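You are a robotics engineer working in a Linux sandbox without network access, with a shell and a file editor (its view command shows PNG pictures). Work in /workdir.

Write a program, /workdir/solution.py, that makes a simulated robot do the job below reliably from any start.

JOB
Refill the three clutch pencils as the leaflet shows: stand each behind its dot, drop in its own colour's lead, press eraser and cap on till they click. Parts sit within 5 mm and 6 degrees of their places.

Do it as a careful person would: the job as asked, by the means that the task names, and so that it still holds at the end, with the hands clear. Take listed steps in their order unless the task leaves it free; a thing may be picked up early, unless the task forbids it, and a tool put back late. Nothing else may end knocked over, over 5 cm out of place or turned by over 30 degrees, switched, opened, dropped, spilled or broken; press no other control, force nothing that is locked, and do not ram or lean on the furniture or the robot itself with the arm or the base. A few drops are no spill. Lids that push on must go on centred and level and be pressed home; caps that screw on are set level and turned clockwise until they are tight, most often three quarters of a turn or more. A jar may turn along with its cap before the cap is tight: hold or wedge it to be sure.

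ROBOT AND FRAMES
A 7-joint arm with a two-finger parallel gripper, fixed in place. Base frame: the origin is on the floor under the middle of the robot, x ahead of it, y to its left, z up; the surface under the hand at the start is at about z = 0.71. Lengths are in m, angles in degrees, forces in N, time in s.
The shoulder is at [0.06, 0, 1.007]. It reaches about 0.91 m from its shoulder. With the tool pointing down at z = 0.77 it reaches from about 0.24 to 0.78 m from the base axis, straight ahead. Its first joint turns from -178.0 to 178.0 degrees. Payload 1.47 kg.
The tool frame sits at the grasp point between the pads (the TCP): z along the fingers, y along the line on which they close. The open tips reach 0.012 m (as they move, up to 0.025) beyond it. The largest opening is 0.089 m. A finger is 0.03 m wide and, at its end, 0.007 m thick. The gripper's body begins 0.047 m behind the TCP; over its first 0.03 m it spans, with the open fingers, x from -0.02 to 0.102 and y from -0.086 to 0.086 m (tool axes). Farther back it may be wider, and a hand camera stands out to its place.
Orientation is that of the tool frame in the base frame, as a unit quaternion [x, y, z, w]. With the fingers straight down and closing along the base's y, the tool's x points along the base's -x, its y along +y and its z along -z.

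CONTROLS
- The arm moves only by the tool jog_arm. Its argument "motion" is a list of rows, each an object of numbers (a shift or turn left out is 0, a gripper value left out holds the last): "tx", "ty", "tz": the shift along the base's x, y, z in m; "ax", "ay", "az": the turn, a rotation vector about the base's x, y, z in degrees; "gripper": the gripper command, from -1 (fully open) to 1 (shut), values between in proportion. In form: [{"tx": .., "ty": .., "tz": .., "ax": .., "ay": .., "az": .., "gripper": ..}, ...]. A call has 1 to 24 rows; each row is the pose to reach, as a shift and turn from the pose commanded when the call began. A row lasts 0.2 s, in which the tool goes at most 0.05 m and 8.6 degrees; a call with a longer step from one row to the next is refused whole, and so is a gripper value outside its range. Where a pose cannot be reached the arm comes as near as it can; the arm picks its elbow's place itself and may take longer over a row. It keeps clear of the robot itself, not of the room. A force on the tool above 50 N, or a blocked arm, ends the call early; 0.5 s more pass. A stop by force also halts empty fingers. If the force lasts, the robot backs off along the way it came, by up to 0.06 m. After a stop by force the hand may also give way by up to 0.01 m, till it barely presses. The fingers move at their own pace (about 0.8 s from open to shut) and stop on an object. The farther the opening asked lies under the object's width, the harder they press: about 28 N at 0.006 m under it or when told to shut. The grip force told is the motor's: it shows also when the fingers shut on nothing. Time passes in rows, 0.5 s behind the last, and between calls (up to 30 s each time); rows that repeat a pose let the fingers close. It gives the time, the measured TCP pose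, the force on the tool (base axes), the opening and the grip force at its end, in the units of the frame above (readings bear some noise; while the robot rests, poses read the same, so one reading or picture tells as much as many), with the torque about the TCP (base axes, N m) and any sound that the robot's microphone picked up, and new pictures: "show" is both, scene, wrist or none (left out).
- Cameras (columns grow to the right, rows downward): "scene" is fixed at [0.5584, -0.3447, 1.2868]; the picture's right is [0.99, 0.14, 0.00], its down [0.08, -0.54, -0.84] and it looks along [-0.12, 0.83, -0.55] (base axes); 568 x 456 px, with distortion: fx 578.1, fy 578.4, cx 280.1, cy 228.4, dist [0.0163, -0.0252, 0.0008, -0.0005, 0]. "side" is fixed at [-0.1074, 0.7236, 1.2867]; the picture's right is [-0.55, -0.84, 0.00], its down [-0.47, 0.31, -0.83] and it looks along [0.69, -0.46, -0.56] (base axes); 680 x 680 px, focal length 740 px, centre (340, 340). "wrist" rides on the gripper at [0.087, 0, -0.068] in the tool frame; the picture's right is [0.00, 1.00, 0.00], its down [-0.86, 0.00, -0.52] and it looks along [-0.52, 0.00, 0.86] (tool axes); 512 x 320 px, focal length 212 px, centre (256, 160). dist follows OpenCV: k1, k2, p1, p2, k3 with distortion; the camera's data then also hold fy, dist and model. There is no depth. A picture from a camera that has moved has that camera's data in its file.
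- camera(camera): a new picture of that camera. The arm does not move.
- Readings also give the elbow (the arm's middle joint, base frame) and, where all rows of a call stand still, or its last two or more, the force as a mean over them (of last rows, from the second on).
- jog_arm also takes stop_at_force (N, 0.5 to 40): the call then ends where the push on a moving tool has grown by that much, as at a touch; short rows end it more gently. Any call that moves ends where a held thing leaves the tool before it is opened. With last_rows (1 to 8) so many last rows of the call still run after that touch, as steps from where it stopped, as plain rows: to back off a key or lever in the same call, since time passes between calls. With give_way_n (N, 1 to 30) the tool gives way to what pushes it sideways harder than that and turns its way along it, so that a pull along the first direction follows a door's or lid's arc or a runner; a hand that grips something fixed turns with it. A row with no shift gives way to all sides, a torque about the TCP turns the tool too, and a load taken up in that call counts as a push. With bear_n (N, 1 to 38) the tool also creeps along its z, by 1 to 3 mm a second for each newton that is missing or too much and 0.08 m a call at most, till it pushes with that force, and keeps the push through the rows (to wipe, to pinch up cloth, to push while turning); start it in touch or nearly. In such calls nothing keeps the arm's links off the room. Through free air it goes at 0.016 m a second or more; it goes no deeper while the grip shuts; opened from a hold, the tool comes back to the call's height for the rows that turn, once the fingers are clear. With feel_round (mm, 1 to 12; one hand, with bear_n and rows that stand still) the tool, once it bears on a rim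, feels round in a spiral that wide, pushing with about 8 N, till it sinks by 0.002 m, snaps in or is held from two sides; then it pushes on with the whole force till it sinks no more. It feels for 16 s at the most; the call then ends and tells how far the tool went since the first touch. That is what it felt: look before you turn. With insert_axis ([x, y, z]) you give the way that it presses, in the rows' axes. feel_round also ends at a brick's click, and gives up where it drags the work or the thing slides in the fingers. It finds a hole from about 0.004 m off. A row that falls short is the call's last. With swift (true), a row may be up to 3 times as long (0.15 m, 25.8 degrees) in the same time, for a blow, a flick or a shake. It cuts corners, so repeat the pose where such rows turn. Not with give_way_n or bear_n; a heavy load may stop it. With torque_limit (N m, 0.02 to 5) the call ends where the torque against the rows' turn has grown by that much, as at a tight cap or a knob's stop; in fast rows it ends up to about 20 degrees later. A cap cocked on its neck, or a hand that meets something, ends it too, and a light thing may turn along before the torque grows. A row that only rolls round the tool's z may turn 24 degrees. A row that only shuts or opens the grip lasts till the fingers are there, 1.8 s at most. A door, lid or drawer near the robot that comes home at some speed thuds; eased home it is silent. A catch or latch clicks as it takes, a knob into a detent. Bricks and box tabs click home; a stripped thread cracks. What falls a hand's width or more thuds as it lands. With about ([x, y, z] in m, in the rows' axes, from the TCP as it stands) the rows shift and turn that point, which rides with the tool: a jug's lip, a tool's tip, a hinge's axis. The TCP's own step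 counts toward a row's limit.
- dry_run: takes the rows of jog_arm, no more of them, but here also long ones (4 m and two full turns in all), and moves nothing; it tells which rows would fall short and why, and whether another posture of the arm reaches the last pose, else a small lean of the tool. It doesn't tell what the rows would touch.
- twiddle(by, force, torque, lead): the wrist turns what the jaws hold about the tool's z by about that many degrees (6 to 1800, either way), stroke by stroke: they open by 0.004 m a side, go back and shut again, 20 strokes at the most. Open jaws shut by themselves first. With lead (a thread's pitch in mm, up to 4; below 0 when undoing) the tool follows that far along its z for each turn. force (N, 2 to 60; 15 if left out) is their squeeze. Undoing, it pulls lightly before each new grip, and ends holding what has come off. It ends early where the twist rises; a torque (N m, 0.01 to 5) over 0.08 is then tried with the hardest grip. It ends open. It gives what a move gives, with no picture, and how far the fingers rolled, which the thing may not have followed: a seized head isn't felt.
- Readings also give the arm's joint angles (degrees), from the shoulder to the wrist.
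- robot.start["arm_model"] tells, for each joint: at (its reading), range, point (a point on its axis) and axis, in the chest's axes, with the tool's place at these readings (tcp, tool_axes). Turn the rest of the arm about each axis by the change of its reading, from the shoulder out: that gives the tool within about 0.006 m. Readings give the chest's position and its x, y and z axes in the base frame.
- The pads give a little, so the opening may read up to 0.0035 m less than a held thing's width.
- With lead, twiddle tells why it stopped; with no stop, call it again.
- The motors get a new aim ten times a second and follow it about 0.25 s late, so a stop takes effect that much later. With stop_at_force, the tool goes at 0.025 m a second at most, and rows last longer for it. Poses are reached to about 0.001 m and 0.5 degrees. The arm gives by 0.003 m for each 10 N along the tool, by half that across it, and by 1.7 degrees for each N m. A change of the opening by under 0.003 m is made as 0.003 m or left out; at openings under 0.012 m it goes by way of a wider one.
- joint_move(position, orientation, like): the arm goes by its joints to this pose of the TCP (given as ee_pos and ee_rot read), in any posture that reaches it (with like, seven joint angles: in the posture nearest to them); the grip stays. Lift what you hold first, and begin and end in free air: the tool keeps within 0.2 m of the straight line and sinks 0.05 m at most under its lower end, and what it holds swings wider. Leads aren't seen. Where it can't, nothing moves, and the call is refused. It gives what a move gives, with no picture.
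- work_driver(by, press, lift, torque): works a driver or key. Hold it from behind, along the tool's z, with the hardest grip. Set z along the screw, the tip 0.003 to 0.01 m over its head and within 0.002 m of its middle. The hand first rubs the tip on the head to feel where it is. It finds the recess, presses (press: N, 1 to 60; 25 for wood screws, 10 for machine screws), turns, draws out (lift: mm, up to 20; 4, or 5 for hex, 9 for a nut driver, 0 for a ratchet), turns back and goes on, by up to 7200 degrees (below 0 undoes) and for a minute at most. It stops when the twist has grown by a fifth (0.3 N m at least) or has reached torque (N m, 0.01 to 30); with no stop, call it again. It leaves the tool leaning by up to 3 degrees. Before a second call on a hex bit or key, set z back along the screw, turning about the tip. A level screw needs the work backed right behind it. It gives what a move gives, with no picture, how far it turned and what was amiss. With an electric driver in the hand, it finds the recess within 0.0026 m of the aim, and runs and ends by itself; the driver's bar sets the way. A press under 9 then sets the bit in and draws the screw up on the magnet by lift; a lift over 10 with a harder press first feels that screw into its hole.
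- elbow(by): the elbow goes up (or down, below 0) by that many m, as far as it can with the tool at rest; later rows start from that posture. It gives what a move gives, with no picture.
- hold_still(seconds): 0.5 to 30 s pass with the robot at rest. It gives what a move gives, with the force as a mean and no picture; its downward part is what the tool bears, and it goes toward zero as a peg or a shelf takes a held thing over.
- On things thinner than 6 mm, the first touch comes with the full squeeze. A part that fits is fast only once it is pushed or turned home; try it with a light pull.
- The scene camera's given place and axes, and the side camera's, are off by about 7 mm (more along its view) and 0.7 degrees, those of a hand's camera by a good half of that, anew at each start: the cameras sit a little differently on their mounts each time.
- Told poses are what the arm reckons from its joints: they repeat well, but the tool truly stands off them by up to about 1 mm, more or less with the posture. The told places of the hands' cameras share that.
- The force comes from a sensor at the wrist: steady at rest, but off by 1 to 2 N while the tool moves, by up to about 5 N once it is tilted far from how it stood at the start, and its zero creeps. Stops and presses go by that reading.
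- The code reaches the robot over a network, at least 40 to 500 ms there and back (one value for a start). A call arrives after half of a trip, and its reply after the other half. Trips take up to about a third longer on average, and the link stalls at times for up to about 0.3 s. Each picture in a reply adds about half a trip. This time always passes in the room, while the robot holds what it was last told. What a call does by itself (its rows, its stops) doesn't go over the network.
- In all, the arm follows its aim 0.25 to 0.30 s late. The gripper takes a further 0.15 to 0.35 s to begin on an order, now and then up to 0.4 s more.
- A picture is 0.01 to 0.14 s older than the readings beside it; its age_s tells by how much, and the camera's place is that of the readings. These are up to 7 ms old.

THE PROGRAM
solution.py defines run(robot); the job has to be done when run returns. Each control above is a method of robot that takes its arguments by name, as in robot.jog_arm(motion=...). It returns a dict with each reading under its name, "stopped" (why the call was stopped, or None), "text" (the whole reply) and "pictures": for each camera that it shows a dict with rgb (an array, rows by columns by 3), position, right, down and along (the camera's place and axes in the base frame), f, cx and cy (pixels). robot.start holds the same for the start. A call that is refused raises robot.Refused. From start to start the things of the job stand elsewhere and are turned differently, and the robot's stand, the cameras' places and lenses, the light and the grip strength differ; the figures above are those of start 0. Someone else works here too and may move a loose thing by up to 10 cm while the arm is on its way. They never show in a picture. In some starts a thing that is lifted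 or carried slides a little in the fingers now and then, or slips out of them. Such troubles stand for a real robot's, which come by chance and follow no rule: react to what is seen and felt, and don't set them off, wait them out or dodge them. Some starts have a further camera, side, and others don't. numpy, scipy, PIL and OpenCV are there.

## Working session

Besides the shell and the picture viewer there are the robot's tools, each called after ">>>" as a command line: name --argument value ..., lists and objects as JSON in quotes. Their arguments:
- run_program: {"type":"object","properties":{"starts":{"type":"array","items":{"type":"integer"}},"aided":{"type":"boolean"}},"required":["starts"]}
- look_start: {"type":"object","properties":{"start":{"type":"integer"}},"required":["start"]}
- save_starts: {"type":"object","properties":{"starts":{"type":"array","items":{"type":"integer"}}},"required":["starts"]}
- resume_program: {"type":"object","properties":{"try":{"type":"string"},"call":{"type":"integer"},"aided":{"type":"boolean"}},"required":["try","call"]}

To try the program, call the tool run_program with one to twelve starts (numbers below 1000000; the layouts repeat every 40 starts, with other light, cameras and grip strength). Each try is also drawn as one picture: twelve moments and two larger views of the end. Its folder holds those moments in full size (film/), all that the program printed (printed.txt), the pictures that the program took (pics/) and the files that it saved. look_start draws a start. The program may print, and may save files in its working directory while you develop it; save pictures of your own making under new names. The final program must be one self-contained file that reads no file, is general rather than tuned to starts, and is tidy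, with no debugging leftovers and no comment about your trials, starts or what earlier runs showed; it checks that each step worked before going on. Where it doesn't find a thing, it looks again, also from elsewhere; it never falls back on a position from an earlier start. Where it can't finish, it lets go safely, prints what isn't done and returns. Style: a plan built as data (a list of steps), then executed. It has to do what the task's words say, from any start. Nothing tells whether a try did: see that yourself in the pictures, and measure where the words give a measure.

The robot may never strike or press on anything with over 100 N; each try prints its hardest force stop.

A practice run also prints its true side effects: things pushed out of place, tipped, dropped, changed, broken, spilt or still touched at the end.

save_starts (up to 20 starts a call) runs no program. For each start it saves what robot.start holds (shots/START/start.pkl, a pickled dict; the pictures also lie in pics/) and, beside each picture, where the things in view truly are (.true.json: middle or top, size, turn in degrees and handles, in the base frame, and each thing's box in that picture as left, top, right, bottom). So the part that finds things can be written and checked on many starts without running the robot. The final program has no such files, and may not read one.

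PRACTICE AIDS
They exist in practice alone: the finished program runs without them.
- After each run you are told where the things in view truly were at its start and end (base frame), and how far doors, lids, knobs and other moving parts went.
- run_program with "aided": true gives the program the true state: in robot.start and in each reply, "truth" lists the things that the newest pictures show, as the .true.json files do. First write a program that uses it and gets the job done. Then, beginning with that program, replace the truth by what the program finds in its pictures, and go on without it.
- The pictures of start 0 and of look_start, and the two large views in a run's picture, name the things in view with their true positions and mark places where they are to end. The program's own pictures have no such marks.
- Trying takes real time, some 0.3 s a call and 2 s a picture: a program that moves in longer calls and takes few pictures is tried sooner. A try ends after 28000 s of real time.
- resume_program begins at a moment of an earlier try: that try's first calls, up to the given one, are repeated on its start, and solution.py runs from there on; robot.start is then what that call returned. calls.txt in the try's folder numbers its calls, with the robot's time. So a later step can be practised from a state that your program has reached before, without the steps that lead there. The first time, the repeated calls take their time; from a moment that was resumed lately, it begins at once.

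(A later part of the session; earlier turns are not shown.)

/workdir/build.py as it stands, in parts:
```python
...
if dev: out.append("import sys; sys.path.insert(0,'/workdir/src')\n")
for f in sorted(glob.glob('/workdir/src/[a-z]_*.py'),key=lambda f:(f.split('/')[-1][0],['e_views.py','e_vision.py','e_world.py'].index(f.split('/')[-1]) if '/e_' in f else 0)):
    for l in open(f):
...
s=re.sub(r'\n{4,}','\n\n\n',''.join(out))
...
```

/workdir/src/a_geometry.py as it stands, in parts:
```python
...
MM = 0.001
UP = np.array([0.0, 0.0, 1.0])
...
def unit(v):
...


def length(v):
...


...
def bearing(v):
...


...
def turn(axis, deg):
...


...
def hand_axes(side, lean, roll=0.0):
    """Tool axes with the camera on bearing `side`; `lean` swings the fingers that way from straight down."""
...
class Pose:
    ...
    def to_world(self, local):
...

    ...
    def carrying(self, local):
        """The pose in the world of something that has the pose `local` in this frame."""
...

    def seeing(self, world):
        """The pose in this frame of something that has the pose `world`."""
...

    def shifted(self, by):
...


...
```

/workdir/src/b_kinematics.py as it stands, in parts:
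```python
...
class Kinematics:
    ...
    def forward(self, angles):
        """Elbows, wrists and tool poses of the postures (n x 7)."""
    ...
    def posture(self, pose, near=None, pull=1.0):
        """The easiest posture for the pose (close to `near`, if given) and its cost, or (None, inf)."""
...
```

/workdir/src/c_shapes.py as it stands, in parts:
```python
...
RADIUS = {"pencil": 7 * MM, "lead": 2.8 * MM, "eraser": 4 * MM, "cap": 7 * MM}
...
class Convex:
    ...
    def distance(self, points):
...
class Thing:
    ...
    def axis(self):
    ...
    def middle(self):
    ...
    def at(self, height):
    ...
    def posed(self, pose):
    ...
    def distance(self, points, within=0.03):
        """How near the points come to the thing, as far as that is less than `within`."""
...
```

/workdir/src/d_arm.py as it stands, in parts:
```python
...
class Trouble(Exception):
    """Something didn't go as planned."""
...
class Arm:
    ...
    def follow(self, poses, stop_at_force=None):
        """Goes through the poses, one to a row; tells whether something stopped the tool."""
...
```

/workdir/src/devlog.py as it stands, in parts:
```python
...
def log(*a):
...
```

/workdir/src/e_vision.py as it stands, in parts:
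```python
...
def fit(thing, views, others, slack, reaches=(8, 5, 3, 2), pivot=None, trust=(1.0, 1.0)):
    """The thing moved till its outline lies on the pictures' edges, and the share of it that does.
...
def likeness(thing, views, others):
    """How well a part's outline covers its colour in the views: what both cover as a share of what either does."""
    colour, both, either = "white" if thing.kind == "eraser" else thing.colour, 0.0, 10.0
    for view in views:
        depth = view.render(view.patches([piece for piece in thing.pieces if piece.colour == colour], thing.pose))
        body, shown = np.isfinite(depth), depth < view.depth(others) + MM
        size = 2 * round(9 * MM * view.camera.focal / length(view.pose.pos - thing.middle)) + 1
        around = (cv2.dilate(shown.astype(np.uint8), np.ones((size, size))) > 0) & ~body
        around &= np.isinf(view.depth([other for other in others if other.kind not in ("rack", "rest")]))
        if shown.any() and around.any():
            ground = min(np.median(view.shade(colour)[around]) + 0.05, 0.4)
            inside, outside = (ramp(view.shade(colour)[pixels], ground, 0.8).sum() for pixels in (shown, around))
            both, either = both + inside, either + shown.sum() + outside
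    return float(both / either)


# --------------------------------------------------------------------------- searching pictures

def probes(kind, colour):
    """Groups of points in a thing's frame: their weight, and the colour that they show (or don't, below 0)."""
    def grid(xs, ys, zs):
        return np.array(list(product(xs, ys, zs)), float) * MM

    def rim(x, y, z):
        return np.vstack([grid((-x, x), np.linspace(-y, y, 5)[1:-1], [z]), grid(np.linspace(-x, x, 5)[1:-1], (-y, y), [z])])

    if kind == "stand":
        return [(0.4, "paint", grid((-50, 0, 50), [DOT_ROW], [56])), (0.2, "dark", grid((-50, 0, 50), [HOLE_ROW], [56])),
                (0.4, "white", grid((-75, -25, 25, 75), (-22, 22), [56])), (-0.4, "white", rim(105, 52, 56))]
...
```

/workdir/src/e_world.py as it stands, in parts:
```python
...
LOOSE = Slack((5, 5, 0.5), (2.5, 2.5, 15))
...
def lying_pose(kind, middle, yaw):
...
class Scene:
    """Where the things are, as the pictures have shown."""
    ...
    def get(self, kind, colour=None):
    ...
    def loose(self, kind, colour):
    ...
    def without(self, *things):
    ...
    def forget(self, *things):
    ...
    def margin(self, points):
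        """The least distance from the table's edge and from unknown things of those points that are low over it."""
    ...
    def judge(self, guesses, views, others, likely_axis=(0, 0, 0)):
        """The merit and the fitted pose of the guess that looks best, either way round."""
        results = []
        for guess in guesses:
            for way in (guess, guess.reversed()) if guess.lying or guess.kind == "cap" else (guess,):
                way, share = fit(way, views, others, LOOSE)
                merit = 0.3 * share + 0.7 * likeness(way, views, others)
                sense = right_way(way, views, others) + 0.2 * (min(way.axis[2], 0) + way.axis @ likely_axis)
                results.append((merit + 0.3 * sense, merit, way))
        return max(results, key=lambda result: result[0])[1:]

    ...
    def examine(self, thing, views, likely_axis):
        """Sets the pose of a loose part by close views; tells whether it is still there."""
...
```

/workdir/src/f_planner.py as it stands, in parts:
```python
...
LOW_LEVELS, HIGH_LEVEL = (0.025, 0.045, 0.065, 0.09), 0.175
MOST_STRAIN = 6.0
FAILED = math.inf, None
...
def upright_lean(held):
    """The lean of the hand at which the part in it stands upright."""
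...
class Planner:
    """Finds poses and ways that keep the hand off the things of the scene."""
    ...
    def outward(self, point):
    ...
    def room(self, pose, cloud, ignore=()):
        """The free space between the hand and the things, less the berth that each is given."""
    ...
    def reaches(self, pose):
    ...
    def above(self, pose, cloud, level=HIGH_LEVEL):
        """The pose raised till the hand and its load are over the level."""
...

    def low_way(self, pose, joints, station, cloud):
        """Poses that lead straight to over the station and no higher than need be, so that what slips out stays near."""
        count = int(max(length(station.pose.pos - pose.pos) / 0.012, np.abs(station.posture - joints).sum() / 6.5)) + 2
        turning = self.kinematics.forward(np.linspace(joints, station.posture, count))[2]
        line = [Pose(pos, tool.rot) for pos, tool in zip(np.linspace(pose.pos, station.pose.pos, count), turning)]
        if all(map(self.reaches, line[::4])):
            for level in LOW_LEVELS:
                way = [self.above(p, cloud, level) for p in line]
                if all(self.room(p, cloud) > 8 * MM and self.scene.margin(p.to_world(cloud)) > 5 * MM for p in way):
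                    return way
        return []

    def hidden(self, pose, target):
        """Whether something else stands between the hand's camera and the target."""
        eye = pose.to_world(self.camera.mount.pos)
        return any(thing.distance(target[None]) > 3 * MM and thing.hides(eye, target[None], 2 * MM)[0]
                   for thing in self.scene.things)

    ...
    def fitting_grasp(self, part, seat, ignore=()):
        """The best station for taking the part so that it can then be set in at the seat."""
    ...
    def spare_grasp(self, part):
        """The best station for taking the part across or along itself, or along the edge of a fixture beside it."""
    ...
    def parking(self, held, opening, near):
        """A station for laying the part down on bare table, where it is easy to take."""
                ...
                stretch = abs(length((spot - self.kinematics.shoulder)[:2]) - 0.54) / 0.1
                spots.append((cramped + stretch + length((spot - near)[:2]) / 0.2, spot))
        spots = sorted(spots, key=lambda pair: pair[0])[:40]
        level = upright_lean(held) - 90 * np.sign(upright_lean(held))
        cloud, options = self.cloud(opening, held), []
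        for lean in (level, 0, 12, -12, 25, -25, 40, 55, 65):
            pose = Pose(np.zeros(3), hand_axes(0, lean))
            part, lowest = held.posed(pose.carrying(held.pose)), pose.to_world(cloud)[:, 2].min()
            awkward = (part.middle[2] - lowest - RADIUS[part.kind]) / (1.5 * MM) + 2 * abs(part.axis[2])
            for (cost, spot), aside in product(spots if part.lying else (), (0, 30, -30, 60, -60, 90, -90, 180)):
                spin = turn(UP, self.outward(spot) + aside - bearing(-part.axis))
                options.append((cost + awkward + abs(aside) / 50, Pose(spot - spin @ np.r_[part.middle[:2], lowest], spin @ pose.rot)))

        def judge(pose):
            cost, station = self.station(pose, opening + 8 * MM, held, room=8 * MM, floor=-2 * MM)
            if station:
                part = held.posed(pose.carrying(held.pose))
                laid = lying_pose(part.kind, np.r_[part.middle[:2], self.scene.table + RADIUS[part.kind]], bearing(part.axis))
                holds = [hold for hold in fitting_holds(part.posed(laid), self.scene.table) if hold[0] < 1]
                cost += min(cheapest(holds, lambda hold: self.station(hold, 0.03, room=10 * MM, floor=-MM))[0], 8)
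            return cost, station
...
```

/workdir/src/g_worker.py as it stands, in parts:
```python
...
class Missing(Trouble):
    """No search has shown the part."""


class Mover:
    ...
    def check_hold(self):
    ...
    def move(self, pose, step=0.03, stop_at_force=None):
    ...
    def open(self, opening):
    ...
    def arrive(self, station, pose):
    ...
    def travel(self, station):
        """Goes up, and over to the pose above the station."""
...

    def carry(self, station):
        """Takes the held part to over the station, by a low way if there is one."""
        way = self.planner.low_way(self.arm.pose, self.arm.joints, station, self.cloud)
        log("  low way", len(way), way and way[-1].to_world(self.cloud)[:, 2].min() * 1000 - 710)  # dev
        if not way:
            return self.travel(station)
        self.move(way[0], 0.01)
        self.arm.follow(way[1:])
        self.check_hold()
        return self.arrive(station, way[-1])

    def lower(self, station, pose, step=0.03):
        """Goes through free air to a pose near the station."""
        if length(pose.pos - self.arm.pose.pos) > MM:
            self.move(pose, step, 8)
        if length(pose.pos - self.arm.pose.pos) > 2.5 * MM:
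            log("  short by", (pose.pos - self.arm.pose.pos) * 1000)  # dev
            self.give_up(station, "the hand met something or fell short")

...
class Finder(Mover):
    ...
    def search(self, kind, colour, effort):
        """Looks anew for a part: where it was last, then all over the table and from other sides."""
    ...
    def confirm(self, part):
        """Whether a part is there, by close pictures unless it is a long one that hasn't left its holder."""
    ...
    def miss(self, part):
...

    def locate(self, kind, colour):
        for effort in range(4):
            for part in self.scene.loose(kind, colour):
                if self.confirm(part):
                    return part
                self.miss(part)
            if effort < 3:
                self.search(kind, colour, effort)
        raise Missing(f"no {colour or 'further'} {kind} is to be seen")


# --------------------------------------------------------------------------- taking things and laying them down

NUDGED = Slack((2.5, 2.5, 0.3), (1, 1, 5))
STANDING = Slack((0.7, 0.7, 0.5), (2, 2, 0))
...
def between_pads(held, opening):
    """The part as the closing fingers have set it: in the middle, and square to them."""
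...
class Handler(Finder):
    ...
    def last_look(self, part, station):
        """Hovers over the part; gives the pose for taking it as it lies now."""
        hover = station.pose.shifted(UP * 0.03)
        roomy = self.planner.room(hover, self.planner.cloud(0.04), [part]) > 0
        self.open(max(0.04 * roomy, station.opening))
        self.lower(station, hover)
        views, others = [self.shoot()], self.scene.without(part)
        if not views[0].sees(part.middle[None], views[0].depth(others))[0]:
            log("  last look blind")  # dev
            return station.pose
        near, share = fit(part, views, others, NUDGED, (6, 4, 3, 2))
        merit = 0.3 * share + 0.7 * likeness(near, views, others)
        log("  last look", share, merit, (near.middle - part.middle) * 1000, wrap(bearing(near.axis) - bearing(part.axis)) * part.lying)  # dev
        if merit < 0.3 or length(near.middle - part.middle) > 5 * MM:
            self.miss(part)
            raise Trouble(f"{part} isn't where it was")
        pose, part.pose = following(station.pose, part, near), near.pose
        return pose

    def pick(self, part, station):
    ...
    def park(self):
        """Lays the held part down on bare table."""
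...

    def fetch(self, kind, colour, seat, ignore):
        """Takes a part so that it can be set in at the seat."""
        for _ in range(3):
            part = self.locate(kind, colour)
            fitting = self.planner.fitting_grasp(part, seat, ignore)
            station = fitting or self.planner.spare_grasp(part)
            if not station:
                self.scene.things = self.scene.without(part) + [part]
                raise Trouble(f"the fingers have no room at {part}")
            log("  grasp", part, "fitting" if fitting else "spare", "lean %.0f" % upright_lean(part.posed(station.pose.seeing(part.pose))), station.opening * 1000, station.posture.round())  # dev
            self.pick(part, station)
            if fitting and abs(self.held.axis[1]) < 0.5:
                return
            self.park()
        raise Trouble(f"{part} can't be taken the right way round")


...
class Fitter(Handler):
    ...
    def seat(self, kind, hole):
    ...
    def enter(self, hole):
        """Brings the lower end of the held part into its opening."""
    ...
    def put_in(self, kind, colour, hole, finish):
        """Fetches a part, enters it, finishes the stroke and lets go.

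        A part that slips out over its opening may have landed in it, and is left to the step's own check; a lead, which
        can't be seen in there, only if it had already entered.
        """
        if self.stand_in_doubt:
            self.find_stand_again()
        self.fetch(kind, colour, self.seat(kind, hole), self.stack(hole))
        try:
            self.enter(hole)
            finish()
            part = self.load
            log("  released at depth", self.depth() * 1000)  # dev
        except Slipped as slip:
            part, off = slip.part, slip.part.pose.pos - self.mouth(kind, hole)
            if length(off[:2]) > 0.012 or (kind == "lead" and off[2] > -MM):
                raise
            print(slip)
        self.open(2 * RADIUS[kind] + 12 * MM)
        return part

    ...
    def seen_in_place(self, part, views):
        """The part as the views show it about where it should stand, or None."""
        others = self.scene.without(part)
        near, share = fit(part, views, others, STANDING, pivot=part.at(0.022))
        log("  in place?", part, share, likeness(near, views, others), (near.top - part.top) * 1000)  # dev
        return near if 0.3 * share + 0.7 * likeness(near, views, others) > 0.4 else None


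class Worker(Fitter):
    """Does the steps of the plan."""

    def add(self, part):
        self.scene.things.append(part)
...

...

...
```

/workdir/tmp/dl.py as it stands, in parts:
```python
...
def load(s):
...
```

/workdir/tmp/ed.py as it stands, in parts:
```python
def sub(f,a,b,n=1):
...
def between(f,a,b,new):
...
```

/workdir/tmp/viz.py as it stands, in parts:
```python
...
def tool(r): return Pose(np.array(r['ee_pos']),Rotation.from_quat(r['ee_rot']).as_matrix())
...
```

View /workdir/tmp/a.png

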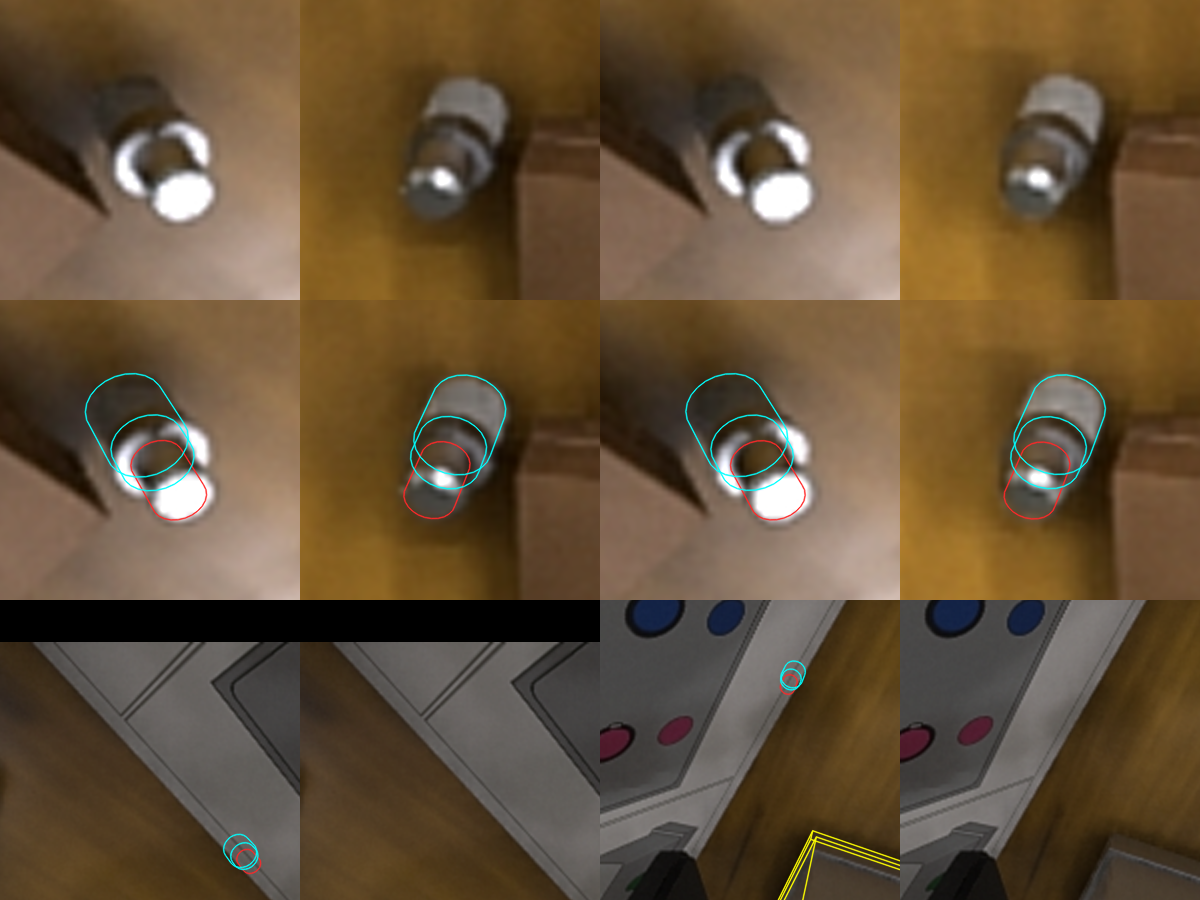

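```bash
cd /workdir && ls runs/*/dump.pkl | wc -l; grep -l "isn't where it was" runs/*/printed.txt | head -20; cat > tmp/ers.py <<'E'
from dl import *
import re
for d in sorted(glob.glob('/workdir/runs/02[67]_start*')):
    L=open(d+'/log.txt').read().splitlines(); ev=[];vs=[]
    for l in L:
        m=re.search(r'view (\d+) shoot_from',l)
        if m: vs.append(int(m[1]))
        m=re.search(r'examine the eraser ([\d.]+) \[(.*?)\] yaw (\S+) z (\S+)',l)
        if m: ev.append((vs[-2:],float(m[1]),np.array(m[2].split(),float)/1000,float(m[3]),float(m[4])))
    st,cam,D=load(d.split('/')[-1])
    for vs,merit,p,yaw,z in ev:
        views=[D[i]['view'] for i in vs]; th=D[vs[0]]['things']
        me=min([t for t in th if t.kind=='eraser'],key=lambda t:length(t.middle-p)); others=[t for t in th if t is not me]
        pose=lying_pose('eraser',p,yaw) if abs(z)<.6 else Pose(p-UP*.008*np.sign(z),np.diag([np.sign(z),1,np.sign(z)]))
        t=Thing('eraser',None,pose); a,sw=fit(t,views,others,LOOSE); b,sa=fit(Thing('eraser','any',pose),views,others,LOOSE,(3,2))
        lf=[o for o in others if o.kind=='leaflet']
        print(d[-3:],'merit %.2f z %.1f'%(merit,z),'share w %.2f like %.2f | share any %.2f moved %.1f | leaf %.0f'%(sw,likeness(a,views,others),sa,length(b.middle-p)*1000,lf[0].distance(p[None],.1)*1000 if lf else 99))
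E
cd tmp && python3 ers.py | sort -k3 -n | awk 'NR<=28 || NR%6==0'
```

```text
40
runs/019_start83/printed.txt
runs/020_start82/printed.txt
runs/020_start85/printed.txt
runs/023_start93/printed.txt
runs/025_start99/printed.txt
runs/026_start105/printed.txt
runs/027_start117/printed.txt
114 merit 0.00 z 0.0 share w 0.00 like 0.00 | share any 0.00 moved 0.0 | leaf 100
103 merit 0.18 z 0.0 share w 0.34 like 0.11 | share any 0.07 moved 1.1 | leaf 100
114 merit 0.26 z 0.0 share w 0.19 like 0.16 | share any 0.03 moved 1.6 | leaf 100
113 merit 0.31 z -1.0 share w 0.44 like 0.33 | share any 0.45 moved 0.4 | leaf 72
113 merit 0.33 z -1.0 share w 0.43 like 0.29 | share any 0.45 moved 0.4 | leaf 72
113 merit 0.35 z -1.0 share w 0.45 like 0.31 | share any 0.46 moved 0.7 | leaf 72
113 merit 0.36 z -1.0 share w 0.46 like 0.31 | share any 0.49 moved 0.4 | leaf 72
111 merit 0.52 z 0.0 share w 0.61 like 0.50 | share any 0.44 moved 0.3 | leaf 100
113 merit 0.57 z 0.0 share w 0.46 like 0.62 | share any 0.43 moved 0.5 | leaf 1
113 merit 0.61 z -0.0 share w 0.39 like 0.71 | share any 0.33 moved 0.9 | leaf 1
115 merit 0.61 z -0.0 share w 0.64 like 0.60 | share any 0.61 moved 0.1 | leaf 100
107 merit 0.62 z 1.0 share w 0.62 like 0.62 | share any 0.53 moved 0.3 | leaf 100
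113 merit 0.63 z 0.0 share w 0.42 like 0.72 | share any 0.41 moved 0.5 | leaf 1
113 merit 0.63 z 0.0 share w 0.44 like 0.71 | share any 0.44 moved 1.4 | leaf 1
113 merit 0.64 z -0.0 share w 0.39 like 0.75 | share any 0.35 moved 1.5 | leaf 0
117 merit 0.64 z 0.0 share w 0.63 like 0.65 | share any 0.51 moved 0.1 | leaf 100
103 merit 0.65 z 1.0 share w 0.68 like 0.65 | share any 0.61 moved 0.5 | leaf 100
114 merit 0.65 z 1.0 share w 0.67 like 0.64 | share any 0.57 moved 0.3 | leaf 100
113 merit 0.66 z -0.0 share w 0.38 like 0.79 | share any 0.33 moved 0.3 | leaf 1
107 merit 0.67 z 0.0 share w 0.62 like 0.69 | share any 0.55 moved 0.1 | leaf 100
108 merit 0.68 z 1.0 share w 0.66 like 0.69 | share any 0.51 moved 0.5 | leaf 100
104 merit 0.69 z 1.0 share w 0.65 like 0.70 | share any 0.54 moved 0.3 | leaf 100
108 merit 0.69 z 0.0 share w 0.74 like 0.67 | share any 0.56 moved 0.2 | leaf 100
111 merit 0.69 z 0.0 share w 0.59 like 0.74 | share any 0.60 moved 0.1 | leaf 100
111 merit 0.69 z 1.0 share w 0.66 like 0.70 | share any 0.58 moved 0.2 | leaf 100
118 merit 0.69 z 1.0 share w 0.67 like 0.70 | share any 0.61 moved 0.3 | leaf 100
111 merit 0.70 z 0.0 share w 0.61 like 0.75 | share any 0.61 moved 0.2 | leaf 100
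112 merit 0.70 z 1.0 share w 0.69 like 0.70 | share any 0.47 moved 0.3 | leaf 100
109 merit 0.71 z -0.0 share w 0.66 like 0.73 | share any 0.68 moved 0.2 | leaf 100
103 merit 0.74 z -0.0 share w 0.67 like 0.76 | share any 0.71 moved 0.1 | leaf 100
112 merit 0.75 z -0.0 share w 0.71 like 0.77 | share any 0.59 moved 0.1 | leaf 100
116 merit 0.76 z 0.0 share w 0.69 like 0.79 | share any 0.62 moved 0.2 | leaf 100
113 merit 0.77 z -0.0 share w 0.66 like 0.81 | share any 0.67 moved 0.1 | leaf 100
113 merit 0.78 z -0.0 share w 0.70 like 0.81 | share any 0.71 moved 0.1 | leaf 100
112 merit 0.79 z -0.0 share w 0.71 like 0.82 | share any 0.70 moved 0.2 | leaf 100
105 merit 0.80 z -0.0 share w 0.70 like 0.83 | share any 0.71 moved 0.1 | leaf 100
119 merit 0.80 z -0.0 share w 0.72 like 0.83 | share any 0.73 moved 0.2 | leaf 71
110 merit 0.81 z -0.0 share w 0.74 like 0.84 | share any 0.74 moved 0.1 | leaf 72
106 merit 0.82 z -0.0 share w 0.77 like 0.84 | share any 0.75 moved 0.1 | leaf 100
```

```bash
cd /workdir && grep -h "isn't where it was" runs/02*/printed.txt; for s in 99 105 117; do python3 tmp/lg.py $s | grep -B4 -A6 "where it was" | cut -c1-140; echo; done; cat src/d_arm.py; cat tmp/ed.py
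```

```text
press the cap onto the middle pencil: the blue cap isn't where it was
press the cap onto the middle pencil: the blue cap isn't where it was
press the cap onto the middle pencil: the blue cap isn't where it was
press the cap onto the middle pencil: the blue cap isn't where it was
press the cap onto the middle pencil: the blue cap isn't where it was
stand the middle pencil behind its dot: the blue pencil isn't where it was
stand the left pencil behind its dot: the pink pencil isn't where it was
press an eraser into the middle pencil: the eraser isn't where it was
press an eraser into the middle pencil: the eraser isn't where it was
press an eraser into the middle pencil: the eraser isn't where it was
464 ! 225 {'stopped in row 11': "force on tool changed by as much as was asked; commanded pose now lies on row's line, as far along as tool 
492 examine eraser 0.78 [642.6 86. 713.3] yaw -167 z -0.03 rw 0.00
492 grasp eraser fitting lean -62 22.00 [ 71. 23. -64. 123. 54. 24. -44.]
506 last look 0.00 0.00 [0. 0. 0.] 0.00
506 TROUBLE eraser isn't where it was
510 STEP press an eraser into middle pencil cpu 21
534 examine eraser 0.69 [509.1 155. 713.4] yaw 135 z 0.00 rw 0.00
534 grasp eraser spare lean -45 30.05 [ 88. 8. -72. 124. 10. 54. 146.]
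553 last look 0.62 0.74 [ 0.2 0.5 -0. ] 0.21
560 ! 264 {'stopped in row 6': "force on tool changed by as much as was asked; commanded pose now lies on row's line, as far along as tool g
560 touch True 1.00 [0. 0.1 0.4]

539 STEP press an eraser into middle pencil cpu 22
567 examine eraser 0.83 [453. 187.5 713.9] yaw -111 z -0.03 rw 0.00
567 grasp eraser fitting lean -55 22.00 [ -6. -14. 20. 148. 62. 40. -102.]
582 last look 0.00 0.00 [0. 0. 0.] 0.00
582 TROUBLE eraser isn't where it was
586 STEP press an eraser into middle pencil cpu 23
611 examine eraser 0.81 [607.5 235.4 714. ] yaw 28 z -0.02 rw 0.00
611 grasp eraser spare lean 180 30.14 [24. 27. -2. 90. 1. 63. 84.]
625 last look 0.65 0.77 [ 0.2 0.4 -0. ] -3.50
632 ! 274 {'stopped in row 7': "force on tool changed by as much as was asked; commanded pose now lies on row's line, as far along as tool g
632 touch True 0.84 [0.1 0.4 0.2]

399 STEP press an eraser into middle pencil cpu 15
425 examine eraser 0.81 [624.2 23.8 714.6] yaw -60 z -0.01 rw 0.00
425 grasp eraser fitting lean -46 22.00 [ -13. 50. 0. 58. 32. 104. -134.]
443 last look 0.00 0.00 [0. 0. 0.] 0.00
443 TROUBLE eraser isn't where it was
446 STEP press an eraser into middle pencil cpu 16
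471 examine eraser 0.81 [672.6 85.9 714.2] yaw 102 z -0.03 rw 0.00
471 grasp eraser spare lean -92 31.92 [ 8. 33. -1. 80. 1. 66. 52.]
487 last look 0.54 0.64 [-0.4 1.1 -0. ] -1.39
493 ! 230 {'stopped in row 6': "force on tool changed by as much as was asked; commanded pose now lies on row's line, as far along as tool g
493 touch True 0.53 [ 0.5 0.1 -0. ]

from c_shapes import *


# --------------------------------------------------------------------------- the arm

class Trouble(Exception):
    """Something didn't go as planned."""


def tool_pose(reply):
    return Pose(np.array(reply["ee_pos"]), Rotation.from_quat(reply["ee_rot"]).as_matrix())


class Arm:
    """The robot's controls, and its newest readings."""

    ROWS = 24

    def __init__(self, robot):
        self.robot, self.clicks = robot, 0
        self.note(robot.start)

    def note(self, reply):
        self.pose, self.joints = tool_pose(reply), np.array(reply["joint angles"])
        self.opening = reply["opening"]
        self.clicks += any(sound in str(reply.get("heard")) for sound in ("snap", "click"))
        log_reply(reply)  # dev
        if "left the tool" in str(reply.get("stopped")):
            self.note(self.robot.hold_still(seconds=1.0))
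        return reply

    def jog(self, rows, **options):
        try:
            return self.note(self.robot.jog_arm(motion=rows, **options))
        except self.robot.Refused as refusal:
            raise Trouble(f"the robot refused a move: {refusal}") from refusal

    def follow(self, poses, stop_at_force=None):
        """Goes through the poses, one to a row; tells whether something stopped the tool."""
        options = {} if stop_at_force is None else {"stop_at_force": stop_at_force}
        for first in range(0, len(poses), self.ROWS):
            steps = [np.r_[pose.pos - self.pose.pos, turn_vector(pose.rot @ self.pose.rot.T)].tolist()
                     for pose in poses[first:first + self.ROWS]]
            if self.jog([dict(zip(("tx", "ty", "tz", "ax", "ay", "az"), step)) for step in steps], **options)["stopped"]:
                return True
        return False

    def move(self, pose, step=0.03, stop_at_force=None):
        """Goes straight to the pose in rows of that length; tells whether something stopped the tool."""
        shift, spin = pose.pos - self.pose.pos, turn_vector(pose.rot @ self.pose.rot.T)
        count = max(math.ceil(length(shift) / step), math.ceil(length(spin) / 7.0), 1)
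        return self.follow([Pose(self.pose.pos + share * shift, turn_by(share * spin) @ self.pose.rot)
                            for share in np.arange(1, count + 1) / count], stop_at_force)

    def swing(self, pose, posture):
        """A move by the joints; tells whether the robot took it on."""
        try:
            self.note(self.robot.joint_move(position=pose.pos.tolist(), like=posture.tolist(),
                                            orientation=Rotation.from_matrix(pose.rot).as_quat().tolist()))
        except self.robot.Refused:
            log("refused", sys.exc_info()[1], self.joints, posture)  # dev
            return False
        return True

    def grip(self, opening):
        self.jog([{"gripper": float(np.clip(1 - 2 * opening / WIDE_OPEN, -1, 1))}])

    def picture(self):
        return self.jog([{"tz": 0.0}], show="wrist")["pictures"]["wrist"]["rgb"]
def sub(f,a,b,n=1):
    s=open('/workdir/src/'+f).read(); assert s.count(a)==n or (n==0 and a in s),(f,a,s.count(a)); open('/workdir/src/'+f,'w').write(s.replace(a,b))
def between(f,a,b,new):
    s=open('/workdir/src/'+f).read(); i=s.index(a); j=s.index(b,i) if b else len(s); open('/workdir/src/'+f,'w').write(s[:i]+new+s[j:])
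G='g_worker.py'
```

```bash
cd /workdir && for s in 82 85 87 91 103 111 119; do echo "== $s"; python3 tmp/lg.py $s | grep -A14 -m1 "held thing left" | grep -E "held thing left|examine|loose" | head -3 | sed -e 's/{.*STOP//' | cut -c1-130; done; cat src/b_kinematics.py | sed -n 50,98p; head -20 src/a_geometry.py
```

```text
== 82
1068 ! 486  F [0.5 0.3 0.1] p [515.9 457.4 921.6] op 0.0
1088 loose cap blue 0.79 [495. 500. 717.] z0 0.36 [526. 443. 773.] z-0
1110 examine blue cap 0.78 [494.2 499.9 717.2] yaw 95 z 0.10 rw 0.40
== 85
698 ! 356  F [1.1 0. 0.7] p [576.4 366.1 908.3] op 0.0
722 examine eraser 0.57 [707.3 329.6 714. ] yaw 113 z 0.02 rw 0.00
793 examine eraser 0.73 [378.3 445.9 714.5] yaw -175 z 0.02 rw 0.00
== 87
765 ! 339  F [ 1.4 -2.3 1.2] p [646.3 123.4 909.9] op 0.0
786 loose eraser None 0.70 [647. 115. 714.] z-0 0.38 [420. 246. 714.] z-0 0.34 [944. 147. 714.] z-0 0.31 [654. 192. 725.] z0 0.30 
814 examine eraser 0.82 [646.5 115.2 714.3] yaw 159 z -0.03 rw 0.00
== 91
468 ! 229 {'heard': 'thud', 'stopped in row 5': 'held thing left tool; commanded pose is now measured one', 'stopped': 'stopped in
499 examine eraser 0.80 [509.9 141.3 714.2] yaw 35 z -0.00 rw 0.00
== 103
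700 ! 282 {'heard': 'thud', 'stopped in row 5': 'held thing left tool; commanded pose is now measured one', 'stopped': 'stopped in
730 examine eraser 0.78 [713.7 184.7 713.7] yaw -116 z -0.02 rw 0.00
== 111
556 ! 235 {'stopped in row 4': 'held thing left tool; commanded pose is now measured one', 'stopped': 'stopped in row 4: held thin
592 examine eraser 0.69 [547. 242.8 714.8] yaw -11 z 0.01 rw 0.00
678 examine eraser 0.71 [474.1 349.4 715.4] yaw -81 z -0.01 rw 0.00
== 119
650 ! 264 {'stopped in row 17': 'held thing left tool; commanded pose is now measured one', 'stopped': 'stopped in row 17: held th
682 examine eraser 0.80 [630.2 287.9 714.4] yaw 12 z -0.03 rw 0.00
758 examine eraser 0.80 [641.7 182.5 714. ] yaw -132 z -0.01 rw 0.00
    def postures(self, pose):
        """All postures within the joints' ranges that reach the pose, sampled along the last joint."""
        q7 = np.radians(np.tile(np.arange(-170.0, 170.1, 2.0), 2))
        branch = np.repeat([1.0, -1.0], len(q7) // 2)
        link6 = pose.rot @ self.tool_axes.T @ spins(2, -q7)
        span = pose.pos - link6 @ self.hand - self.shoulder
        a, b, c = length(self.upper), length(self.fore), np.linalg.norm(span, axis=1)
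        bend = (c * c - a * a - b * b) / (2 * a * b)
        q4 = (np.arccos(np.clip(bend, -1, 1)) + math.atan2(self.upper[0], self.upper[2])
              - math.atan2(self.fore[0], self.fore[2]))
        chord = self.upper + spins(1, q4) @ self.fore
        beta = np.arctan2(chord[:, 0], chord[:, 2])
        d, axis6 = span / c[:, None], link6[:, :, 1]
        along = np.sum(d * axis6, 1)
        e = axis6 - along[:, None] * d
        size = np.maximum(np.linalg.norm(e, axis=1), 1e-9)
        e /= size[:, None]
        cos = -along / np.tan(q4 - beta) / size
        ok = (np.abs(bend) < 1) & (np.abs(cos) <= 1)
        m = cos[:, None] * e + (branch * np.sqrt(np.clip(1 - cos * cos, 0, 1)))[:, None] * np.cross(d, e)
        y3, z3 = np.cross(d, m), np.cos(beta)[:, None] * d - np.sin(beta)[:, None] * m
        link3 = np.stack([np.cross(y3, z3), y3, z3], 2)
        rest = (link3 @ spins(1, q4)).transpose(0, 2, 1) @ link6
        q = np.degrees(np.column_stack([
            np.arctan2(z3[:, 1], z3[:, 0]), np.arccos(np.clip(z3[:, 2], -1, 1)),
            np.arctan2(link3[:, 2, 1], -link3[:, 2, 0]), q4, np.arctan2(-rest[:, 0, 1], rest[:, 1, 1]),
            np.arctan2(-rest[:, 2, 0], rest[:, 2, 2]), q7]))[ok]
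        mirrored = q * [1, -1, 1, 1, 1, 1, 1] + [180, 0, 180, 0, 0, 0, 0]
        mirrored[:, [0, 2]] = wrap(mirrored[:, [0, 2]])
        q = np.vstack([q, mirrored])
        q[:, 5] = (q[:, 5] + 140.0) % 360.0 - 140.0
        return q[np.all((q > self.limits[:, 0]) & (q < self.limits[:, 1]), 1)]

    def strain(self, q):
        """How awkward postures are: joints near their ends, the elbow swung aside, the arm stretched."""
        room = np.minimum(q - self.limits[:, 0], self.limits[:, 1] - q)
        swing = np.degrees(np.arcsin(np.abs(np.sin(np.radians(q[:, 1])) * np.sin(np.radians(q[:, 2])))))
        return (np.sum(np.clip(1 - room / 30.0, 0, 1) ** 2, 1) * 4 + (swing / 35.0) ** 2 + (q[:, 2] / 110.0) ** 2
                + (q[:, 4] / 170.0) ** 2)

    def posture(self, pose, near=None, pull=1.0):
        """The easiest posture for the pose (close to `near`, if given) and its cost, or (None, inf)."""
        q = self.postures(pose)
        if not len(q):
            return None, math.inf
        cost = self.strain(q)
        if near is not None:
            cost = cost + pull * np.sum(((q - near) / 150.0) ** 2, 1)
        return q[np.argmin(cost)], float(cost.min())
import math
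from dataclasses import dataclass, field
from functools import cache, cached_property
from itertools import permutations, product

import cv2
import numpy as np
from scipy.spatial import ConvexHull
from scipy.spatial.transform import Rotation
from devlog import *  # dev

MM = 0.001
UP = np.array([0.0, 0.0, 1.0])


# --------------------------------------------------------------------------- geometry

def unit(v):
    v = np.asarray(v, float)
    return v / np.linalg.norm(v, axis=-1, keepdims=True)Exception ignored on flushing sys.stdout:
BrokenPipeError: [Errno 32] Broken pipe
Exception ignored on flushing sys.stdout:
BrokenPipeError: [Errno 32] Broken pipe
```

```bash
cd /workdir && cp -r src tmp/src_v027 && cat > tmp/e1.py <<'E'
from ed import *
sub('a_geometry.py','from itertools import permutations, product','from itertools import permutations, product, takewhile')
between('f_planner.py','    def low_way(','    def hidden(','''    def line_to(self, station, pose, joints):
        """Poses that lead straight to the station, turning as the joints would."""
        count = int(max(length(station.pose.pos - pose.pos) / LOW_STEP, np.abs(station.posture - joints).sum() / 6.5)) + 2
        turning = self.kinematics.forward(np.linspace(joints, station.posture, count))[2]
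        return [Pose(pos, tool.rot) for pos, tool in zip(np.linspace(pose.pos, station.pose.pos, count), turning)]

    @staticmethod
    def line_toward(thing, pose):
        """Poses that lead level, without turning, to a hand's width from the thing."""
        shift = (thing.pose.pos - pose.pos) * [1, 1, 0]
        line = [pose.shifted(unit(shift) * run) for run in np.arange(0, length(shift), LOW_STEP)]
        return list(takewhile(lambda p: thing.distance(np.array([[*p.pos[:2], thing.pose.pos[2]]]), 0.1) > 0.07, line))

    def low_way(self, line, cloud):
        """The line's poses, no higher than need be and as far as there is room, so that what slips out stays near."""
        def clear(pose):
            return self.reaches(pose) and self.room(pose, cloud) > 8 * MM and self.scene.margin(pose.to_world(cloud)) > 5 * MM

        best = []
        for level in LOW_LEVELS:
            if len(best) < len(line):
                best = max(best, list(takewhile(clear, (self.above(pose, cloud, level) for pose in line))), key=len)
        return best

''')
sub('f_planner.py','MOST_STRAIN = 6.0','LOW_STEP = 0.012\nMOST_STRAIN = 6.0')
between(G,'    def carry(','    def lower(','''    def go_low(self, line):
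        """Follows the line low over the table as far as there is room; gives the poses that it has gone through."""
        way = self.planner.low_way(line, self.cloud)
        log("  low way", len(way), len(line), way and way[-1].to_world(self.cloud)[:, 2].min() * 1000 - 710)  # dev
        if way:
            self.move(way[0], 0.01)
            self.arm.follow(way[1:])
            self.check_hold()
        return way

    def carry(self, station):
        """Takes the held part to over the station, as far as possible by a low way."""
        line = self.planner.line_to(station, self.arm.pose, self.arm.joints)
        way = self.go_low(line)
        if len(way) == len(line):
            self.arrive(station, way[-1])
        else:
            self.travel(station)

''')
sub(G,'''        try:
            self.enter(hole)
''','''        try:
            self.go_low(self.planner.line_toward(self.scene.get("stand"), self.arm.pose))
            self.enter(hole)
''')
between(G,'    def locate(','# ------','''    def locate(self, kind, colour):
        """Yields the parts of the kind and colour that are there, searching ever more widely."""
        for effort in range(4):
            for part in self.scene.loose(kind, colour):
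                if self.confirm(part):
                    yield part
                else:
                    self.miss(part)
            if effort < 3:
                self.search(kind, colour, effort)


''')
between(G,'    def fetch(','# ------','''    def choose(self, kind, colour, seat, ignore):
        """A part that the fingers have room at, the station for taking it, and whether it can be set in as taken."""
        for part in self.locate(kind, colour):
            fitting = self.planner.fitting_grasp(part, seat, ignore)
            station = fitting or self.planner.spare_grasp(part)
            log("  grasp", part, station and ("fitting" if fitting else "spare", "lean %.0f" % upright_lean(part.posed(station.pose.seeing(part.pose))), round(station.opening * 1000), station.posture.round()))  # dev
            if station:
                return part, station, bool(fitting)
        raise Missing(f"no {colour or 'further'} {kind} is to be seen where the fingers can take it")

    def fetch(self, kind, colour, seat, ignore):
        """Takes a part so that it can be set in at the seat."""
        for _ in range(3):
            part, station, fitting = self.choose(kind, colour, seat, ignore)
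            self.pick(part, station)
            if fitting and abs(self.held.axis[1]) < 0.5:
                return
            self.park()
        raise Trouble(f"{part} can't be taken the right way round")


''')
sub(G,'"""No search has shown the part."""','"""No search has shown the part within reach of the fingers."""')
sub('e_vision.py','''    return float(both / either)

''','''    return float(both / either)


def match(part, views, others, slack, reaches=(8, 5, 3, 2), pivot=None):
    """The part as fitted, and how well the views bear it out, from 0 to 1."""
    near, share = fit(part, views, others, slack, reaches, pivot)
    merit = 0.3 * share + 0.7 * likeness(near, views, others)
    if part.kind == "eraser" and part.axis[2] < -0.6:
        # On its head it shows mostly bare metal, which has an outline but no colour of its own.
        bare, share = fit(Thing(part.kind, "any", part.pose), views, others, slack, reaches, pivot)
        if 1.25 * share > merit:
            return part.posed(bare.pose), 1.25 * share
    return near, merit

''')
sub('e_world.py','''                way, share = fit(way, views, others, LOOSE)
                merit = 0.3 * share + 0.7 * likeness(way, views, others)
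''','''                way, merit = match(way, views, others, LOOSE)
''')
sub(G,'''        near, share = fit(part, views, others, NUDGED, (6, 4, 3, 2))
        merit = 0.3 * share + 0.7 * likeness(near, views, others)
        log("  last look", share, merit,''','''        near, merit = match(part, views, others, NUDGED, (6, 4, 3, 2))
        log("  last look", merit,''')
between(G,'''        others = self.scene.without(part)
        near, share = fit(part, views, others, STANDING''','''

class Worker''','''        near, merit = match(part, views, self.scene.without(part), STANDING, pivot=part.at(0.022))
        log("  in place?", part, merit, (near.top - part.top) * 1000)  # dev
        return near if merit > 0.4 else None
''')
E
cd tmp && python3 e1.py && cat > t113b.py <<'E'
from dl import *
import os; os.environ['V']='1'
st,cam,D=load(113)
for ii in ((55,56),(60,61),(77,78),(95,96)):
    sc=Scene(); sc.things=D[ii[0]]['things']; sc.table=.7095
    t=min([t for t in sc.things if t.kind=='eraser'],key=lambda t:length(t.middle-(.732,.301,.717)))
    sc.examine(t,[D[i]['view'] for i in ii],np.zeros(3))
    for i in ii: print(match(t,[D[i]['view']],sc.without(t),NUDGED,(6,4,3,2))[1])
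pl=Planner(st,cam,sc); s=pl.spare_grasp(t); print(s and (s.pose.pos,s.pose.rot,s.opening,s.posture))
held=between_pads(t.posed(s.pose.seeing(t.pose)),.008); sc.forget(t)
p=pl.parking(held,.008,s.pose.pos); print(p and (p.pose.pos,held.posed(p.pose.carrying(held.pose)).axis,held.posed(p.pose.carrying(held.pose)).middle*1000))
E
python3 t113b.py; cd .. && python3 build.py dev
```

```text
  examine the eraser 0.5738894946723179 [731.9 301.1 717.6] yaw -173 z -1.00 rw 0.0
0.5101852044646668
0.656944909821569
  examine the eraser 0.5814035534230199 [732.1 301.1 717.7] yaw 89 z -1.00 rw 0.0
0.5206011108865547
0.6818452891306936
  examine the eraser 0.6094884639958323 [732.  301.1 717.6] yaw 138 z -1.00 rw 0.0
0.49830447332138417
0.7491008472734145
  examine the eraser 0.5678314354752116 [732.  301.3 717.5] yaw -164 z -1.00 rw 0.0
0.5237594387849134
0.6356087601647629
(array([0.7, 0.3, 0.7]), array([[ 0.9,  0.3,  0.2],
       [ 0.3, -1. ,  0.1],
       [ 0.2,  0. , -1. ]]), np.float64(0.02199036191841517), array([25.1, 53.4, -1.1, 49.6, -1.2, 65.2, 10. ]))
(array([0.6, 0.1, 0.8]), array([-0.7,  0.7,  0. ]), array([546. , 134. , 806.9]))
1955 lines
```

```bash
cd /workdir/tmp && cat >> t113b.py <<'E'
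np.set_printoptions(precision=2)
print(held.axis,held.pose.pos*1000,upright_lean(held))
cloud=pl.cloud(.008,held)
for lean in (-90,-65,-55,-40,-25,0,25,40,55,65,80,90):
    pose=Pose(np.zeros(3),hand_axes(0,lean)); part=held.posed(pose.carrying(held.pose)); lowest=pose.to_world(cloud)[:,2].min()
    print(lean,part.axis,part.lying,'height %.1f'%((part.middle[2]-lowest)*1000))
E
python3 t113b.py | tail -13; sed -n 60,95p ../src/a_geometry.py
```

```text
[-0.22 -0.    0.97] [-8.39  0.   10.15] -167.15738109935666
-90 [-0.97  0.    0.22] True height 117.2
-65 [-0.98  0.   -0.21] True height 74.1
-55 [-0.93  0.   -0.38] True height 52.4
-40 [-0.8  0.  -0.6] False height 21.6
-25 [-0.61  0.   -0.79] False height 17.0
0 [-0.22  0.   -0.97] False height 8.7
25 [ 0.21  0.   -0.98] False height 8.7
40 [ 0.46  0.   -0.89] False height 8.9
55 [ 0.67  0.   -0.74] False height 8.6
65 [ 0.79  0.   -0.61] False height 8.1
80 [ 0.92  0.   -0.39] True height 28.5
90 [ 0.97  0.   -0.22] True height 44.8

def hand_axes(side, lean, roll=0.0):
    """Tool axes with the camera on bearing `side`; `lean` swings the fingers that way from straight down."""
    h, a = heading(side), math.radians(lean)
    z = h * math.sin(a) - UP * math.cos(a)
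    x = h * math.cos(a) + UP * math.sin(a)
    rot = np.column_stack([x, np.cross(z, x), z])
    return turn(h, roll) @ rot if roll else rot


@dataclass
class Pose:
    pos: np.ndarray
    rot: np.ndarray

    def to_world(self, local):
        return np.asarray(local) @ self.rot.T + self.pos

    def to_local(self, world):
        return (np.asarray(world) - self.pos) @ self.rot

    def carrying(self, local):
        """The pose in the world of something that has the pose `local` in this frame."""
        return Pose(self.to_world(local.pos), self.rot @ local.rot)

    def seeing(self, world):
        """The pose in this frame of something that has the pose `world`."""
        return Pose(self.to_local(world.pos), self.rot.T @ world.rot)

    def shifted(self, by):
        return Pose(self.pos + by, self.rot)


def pose_with(local, world, rot):
    """The tool pose of orientation rot that has the tool point `local` at `world`."""
    return Pose(np.asarray(world) - rot @ np.asarray(local), rot)
```

```bash
cd /workdir/tmp && cat > e2.py <<'E'
from ed import *
sub('f_planner.py','''            awkward = (part.middle[2] - lowest - RADIUS[part.kind]) / (1.5 * MM) + 2 * abs(part.axis[2])
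            for (cost, spot), aside in product(spots if part.lying else (), (0, 30, -30, 60, -60, 90, -90, 180)):
                spin = turn(UP, self.outward(spot) + aside - bearing(-part.axis))
                options.append((cost + awkward + abs(aside) / 50, Pose(spot - spin @ np.r_[part.middle[:2], lowest], spin @ pose.rot)))
''','''            fall, steep = part.middle[2] - lowest - RADIUS[part.kind], abs(part.axis[2])
            if steep > 0.75 or fall > 0.025 + half * steep:
                continue
            for (cost, spot), aside in product(spots, (0, 30, -30, 60, -60, 90, -90, 180)):
                spin = turn(UP, self.outward(spot) + aside - bearing(-part.axis))
                options.append((cost + fall / (1.5 * MM) + 2 * steep + abs(aside) / 50,
                                Pose(spot - spin @ np.r_[part.middle[:2], lowest], spin @ pose.rot)))
''')
E
python3 e2.py; python3 t113b.py | sed -n 16,17p; cd .. && python3 build.py dev
```

```text
(array([0.6, 0.1, 0.7]), array([-0.6,  0.6, -0.6]), array([570. , 134. , 717.6]))
[-0.22 -0.    0.97] [-8.39  0.   10.15] -167.15738109935666
1958 lines
```

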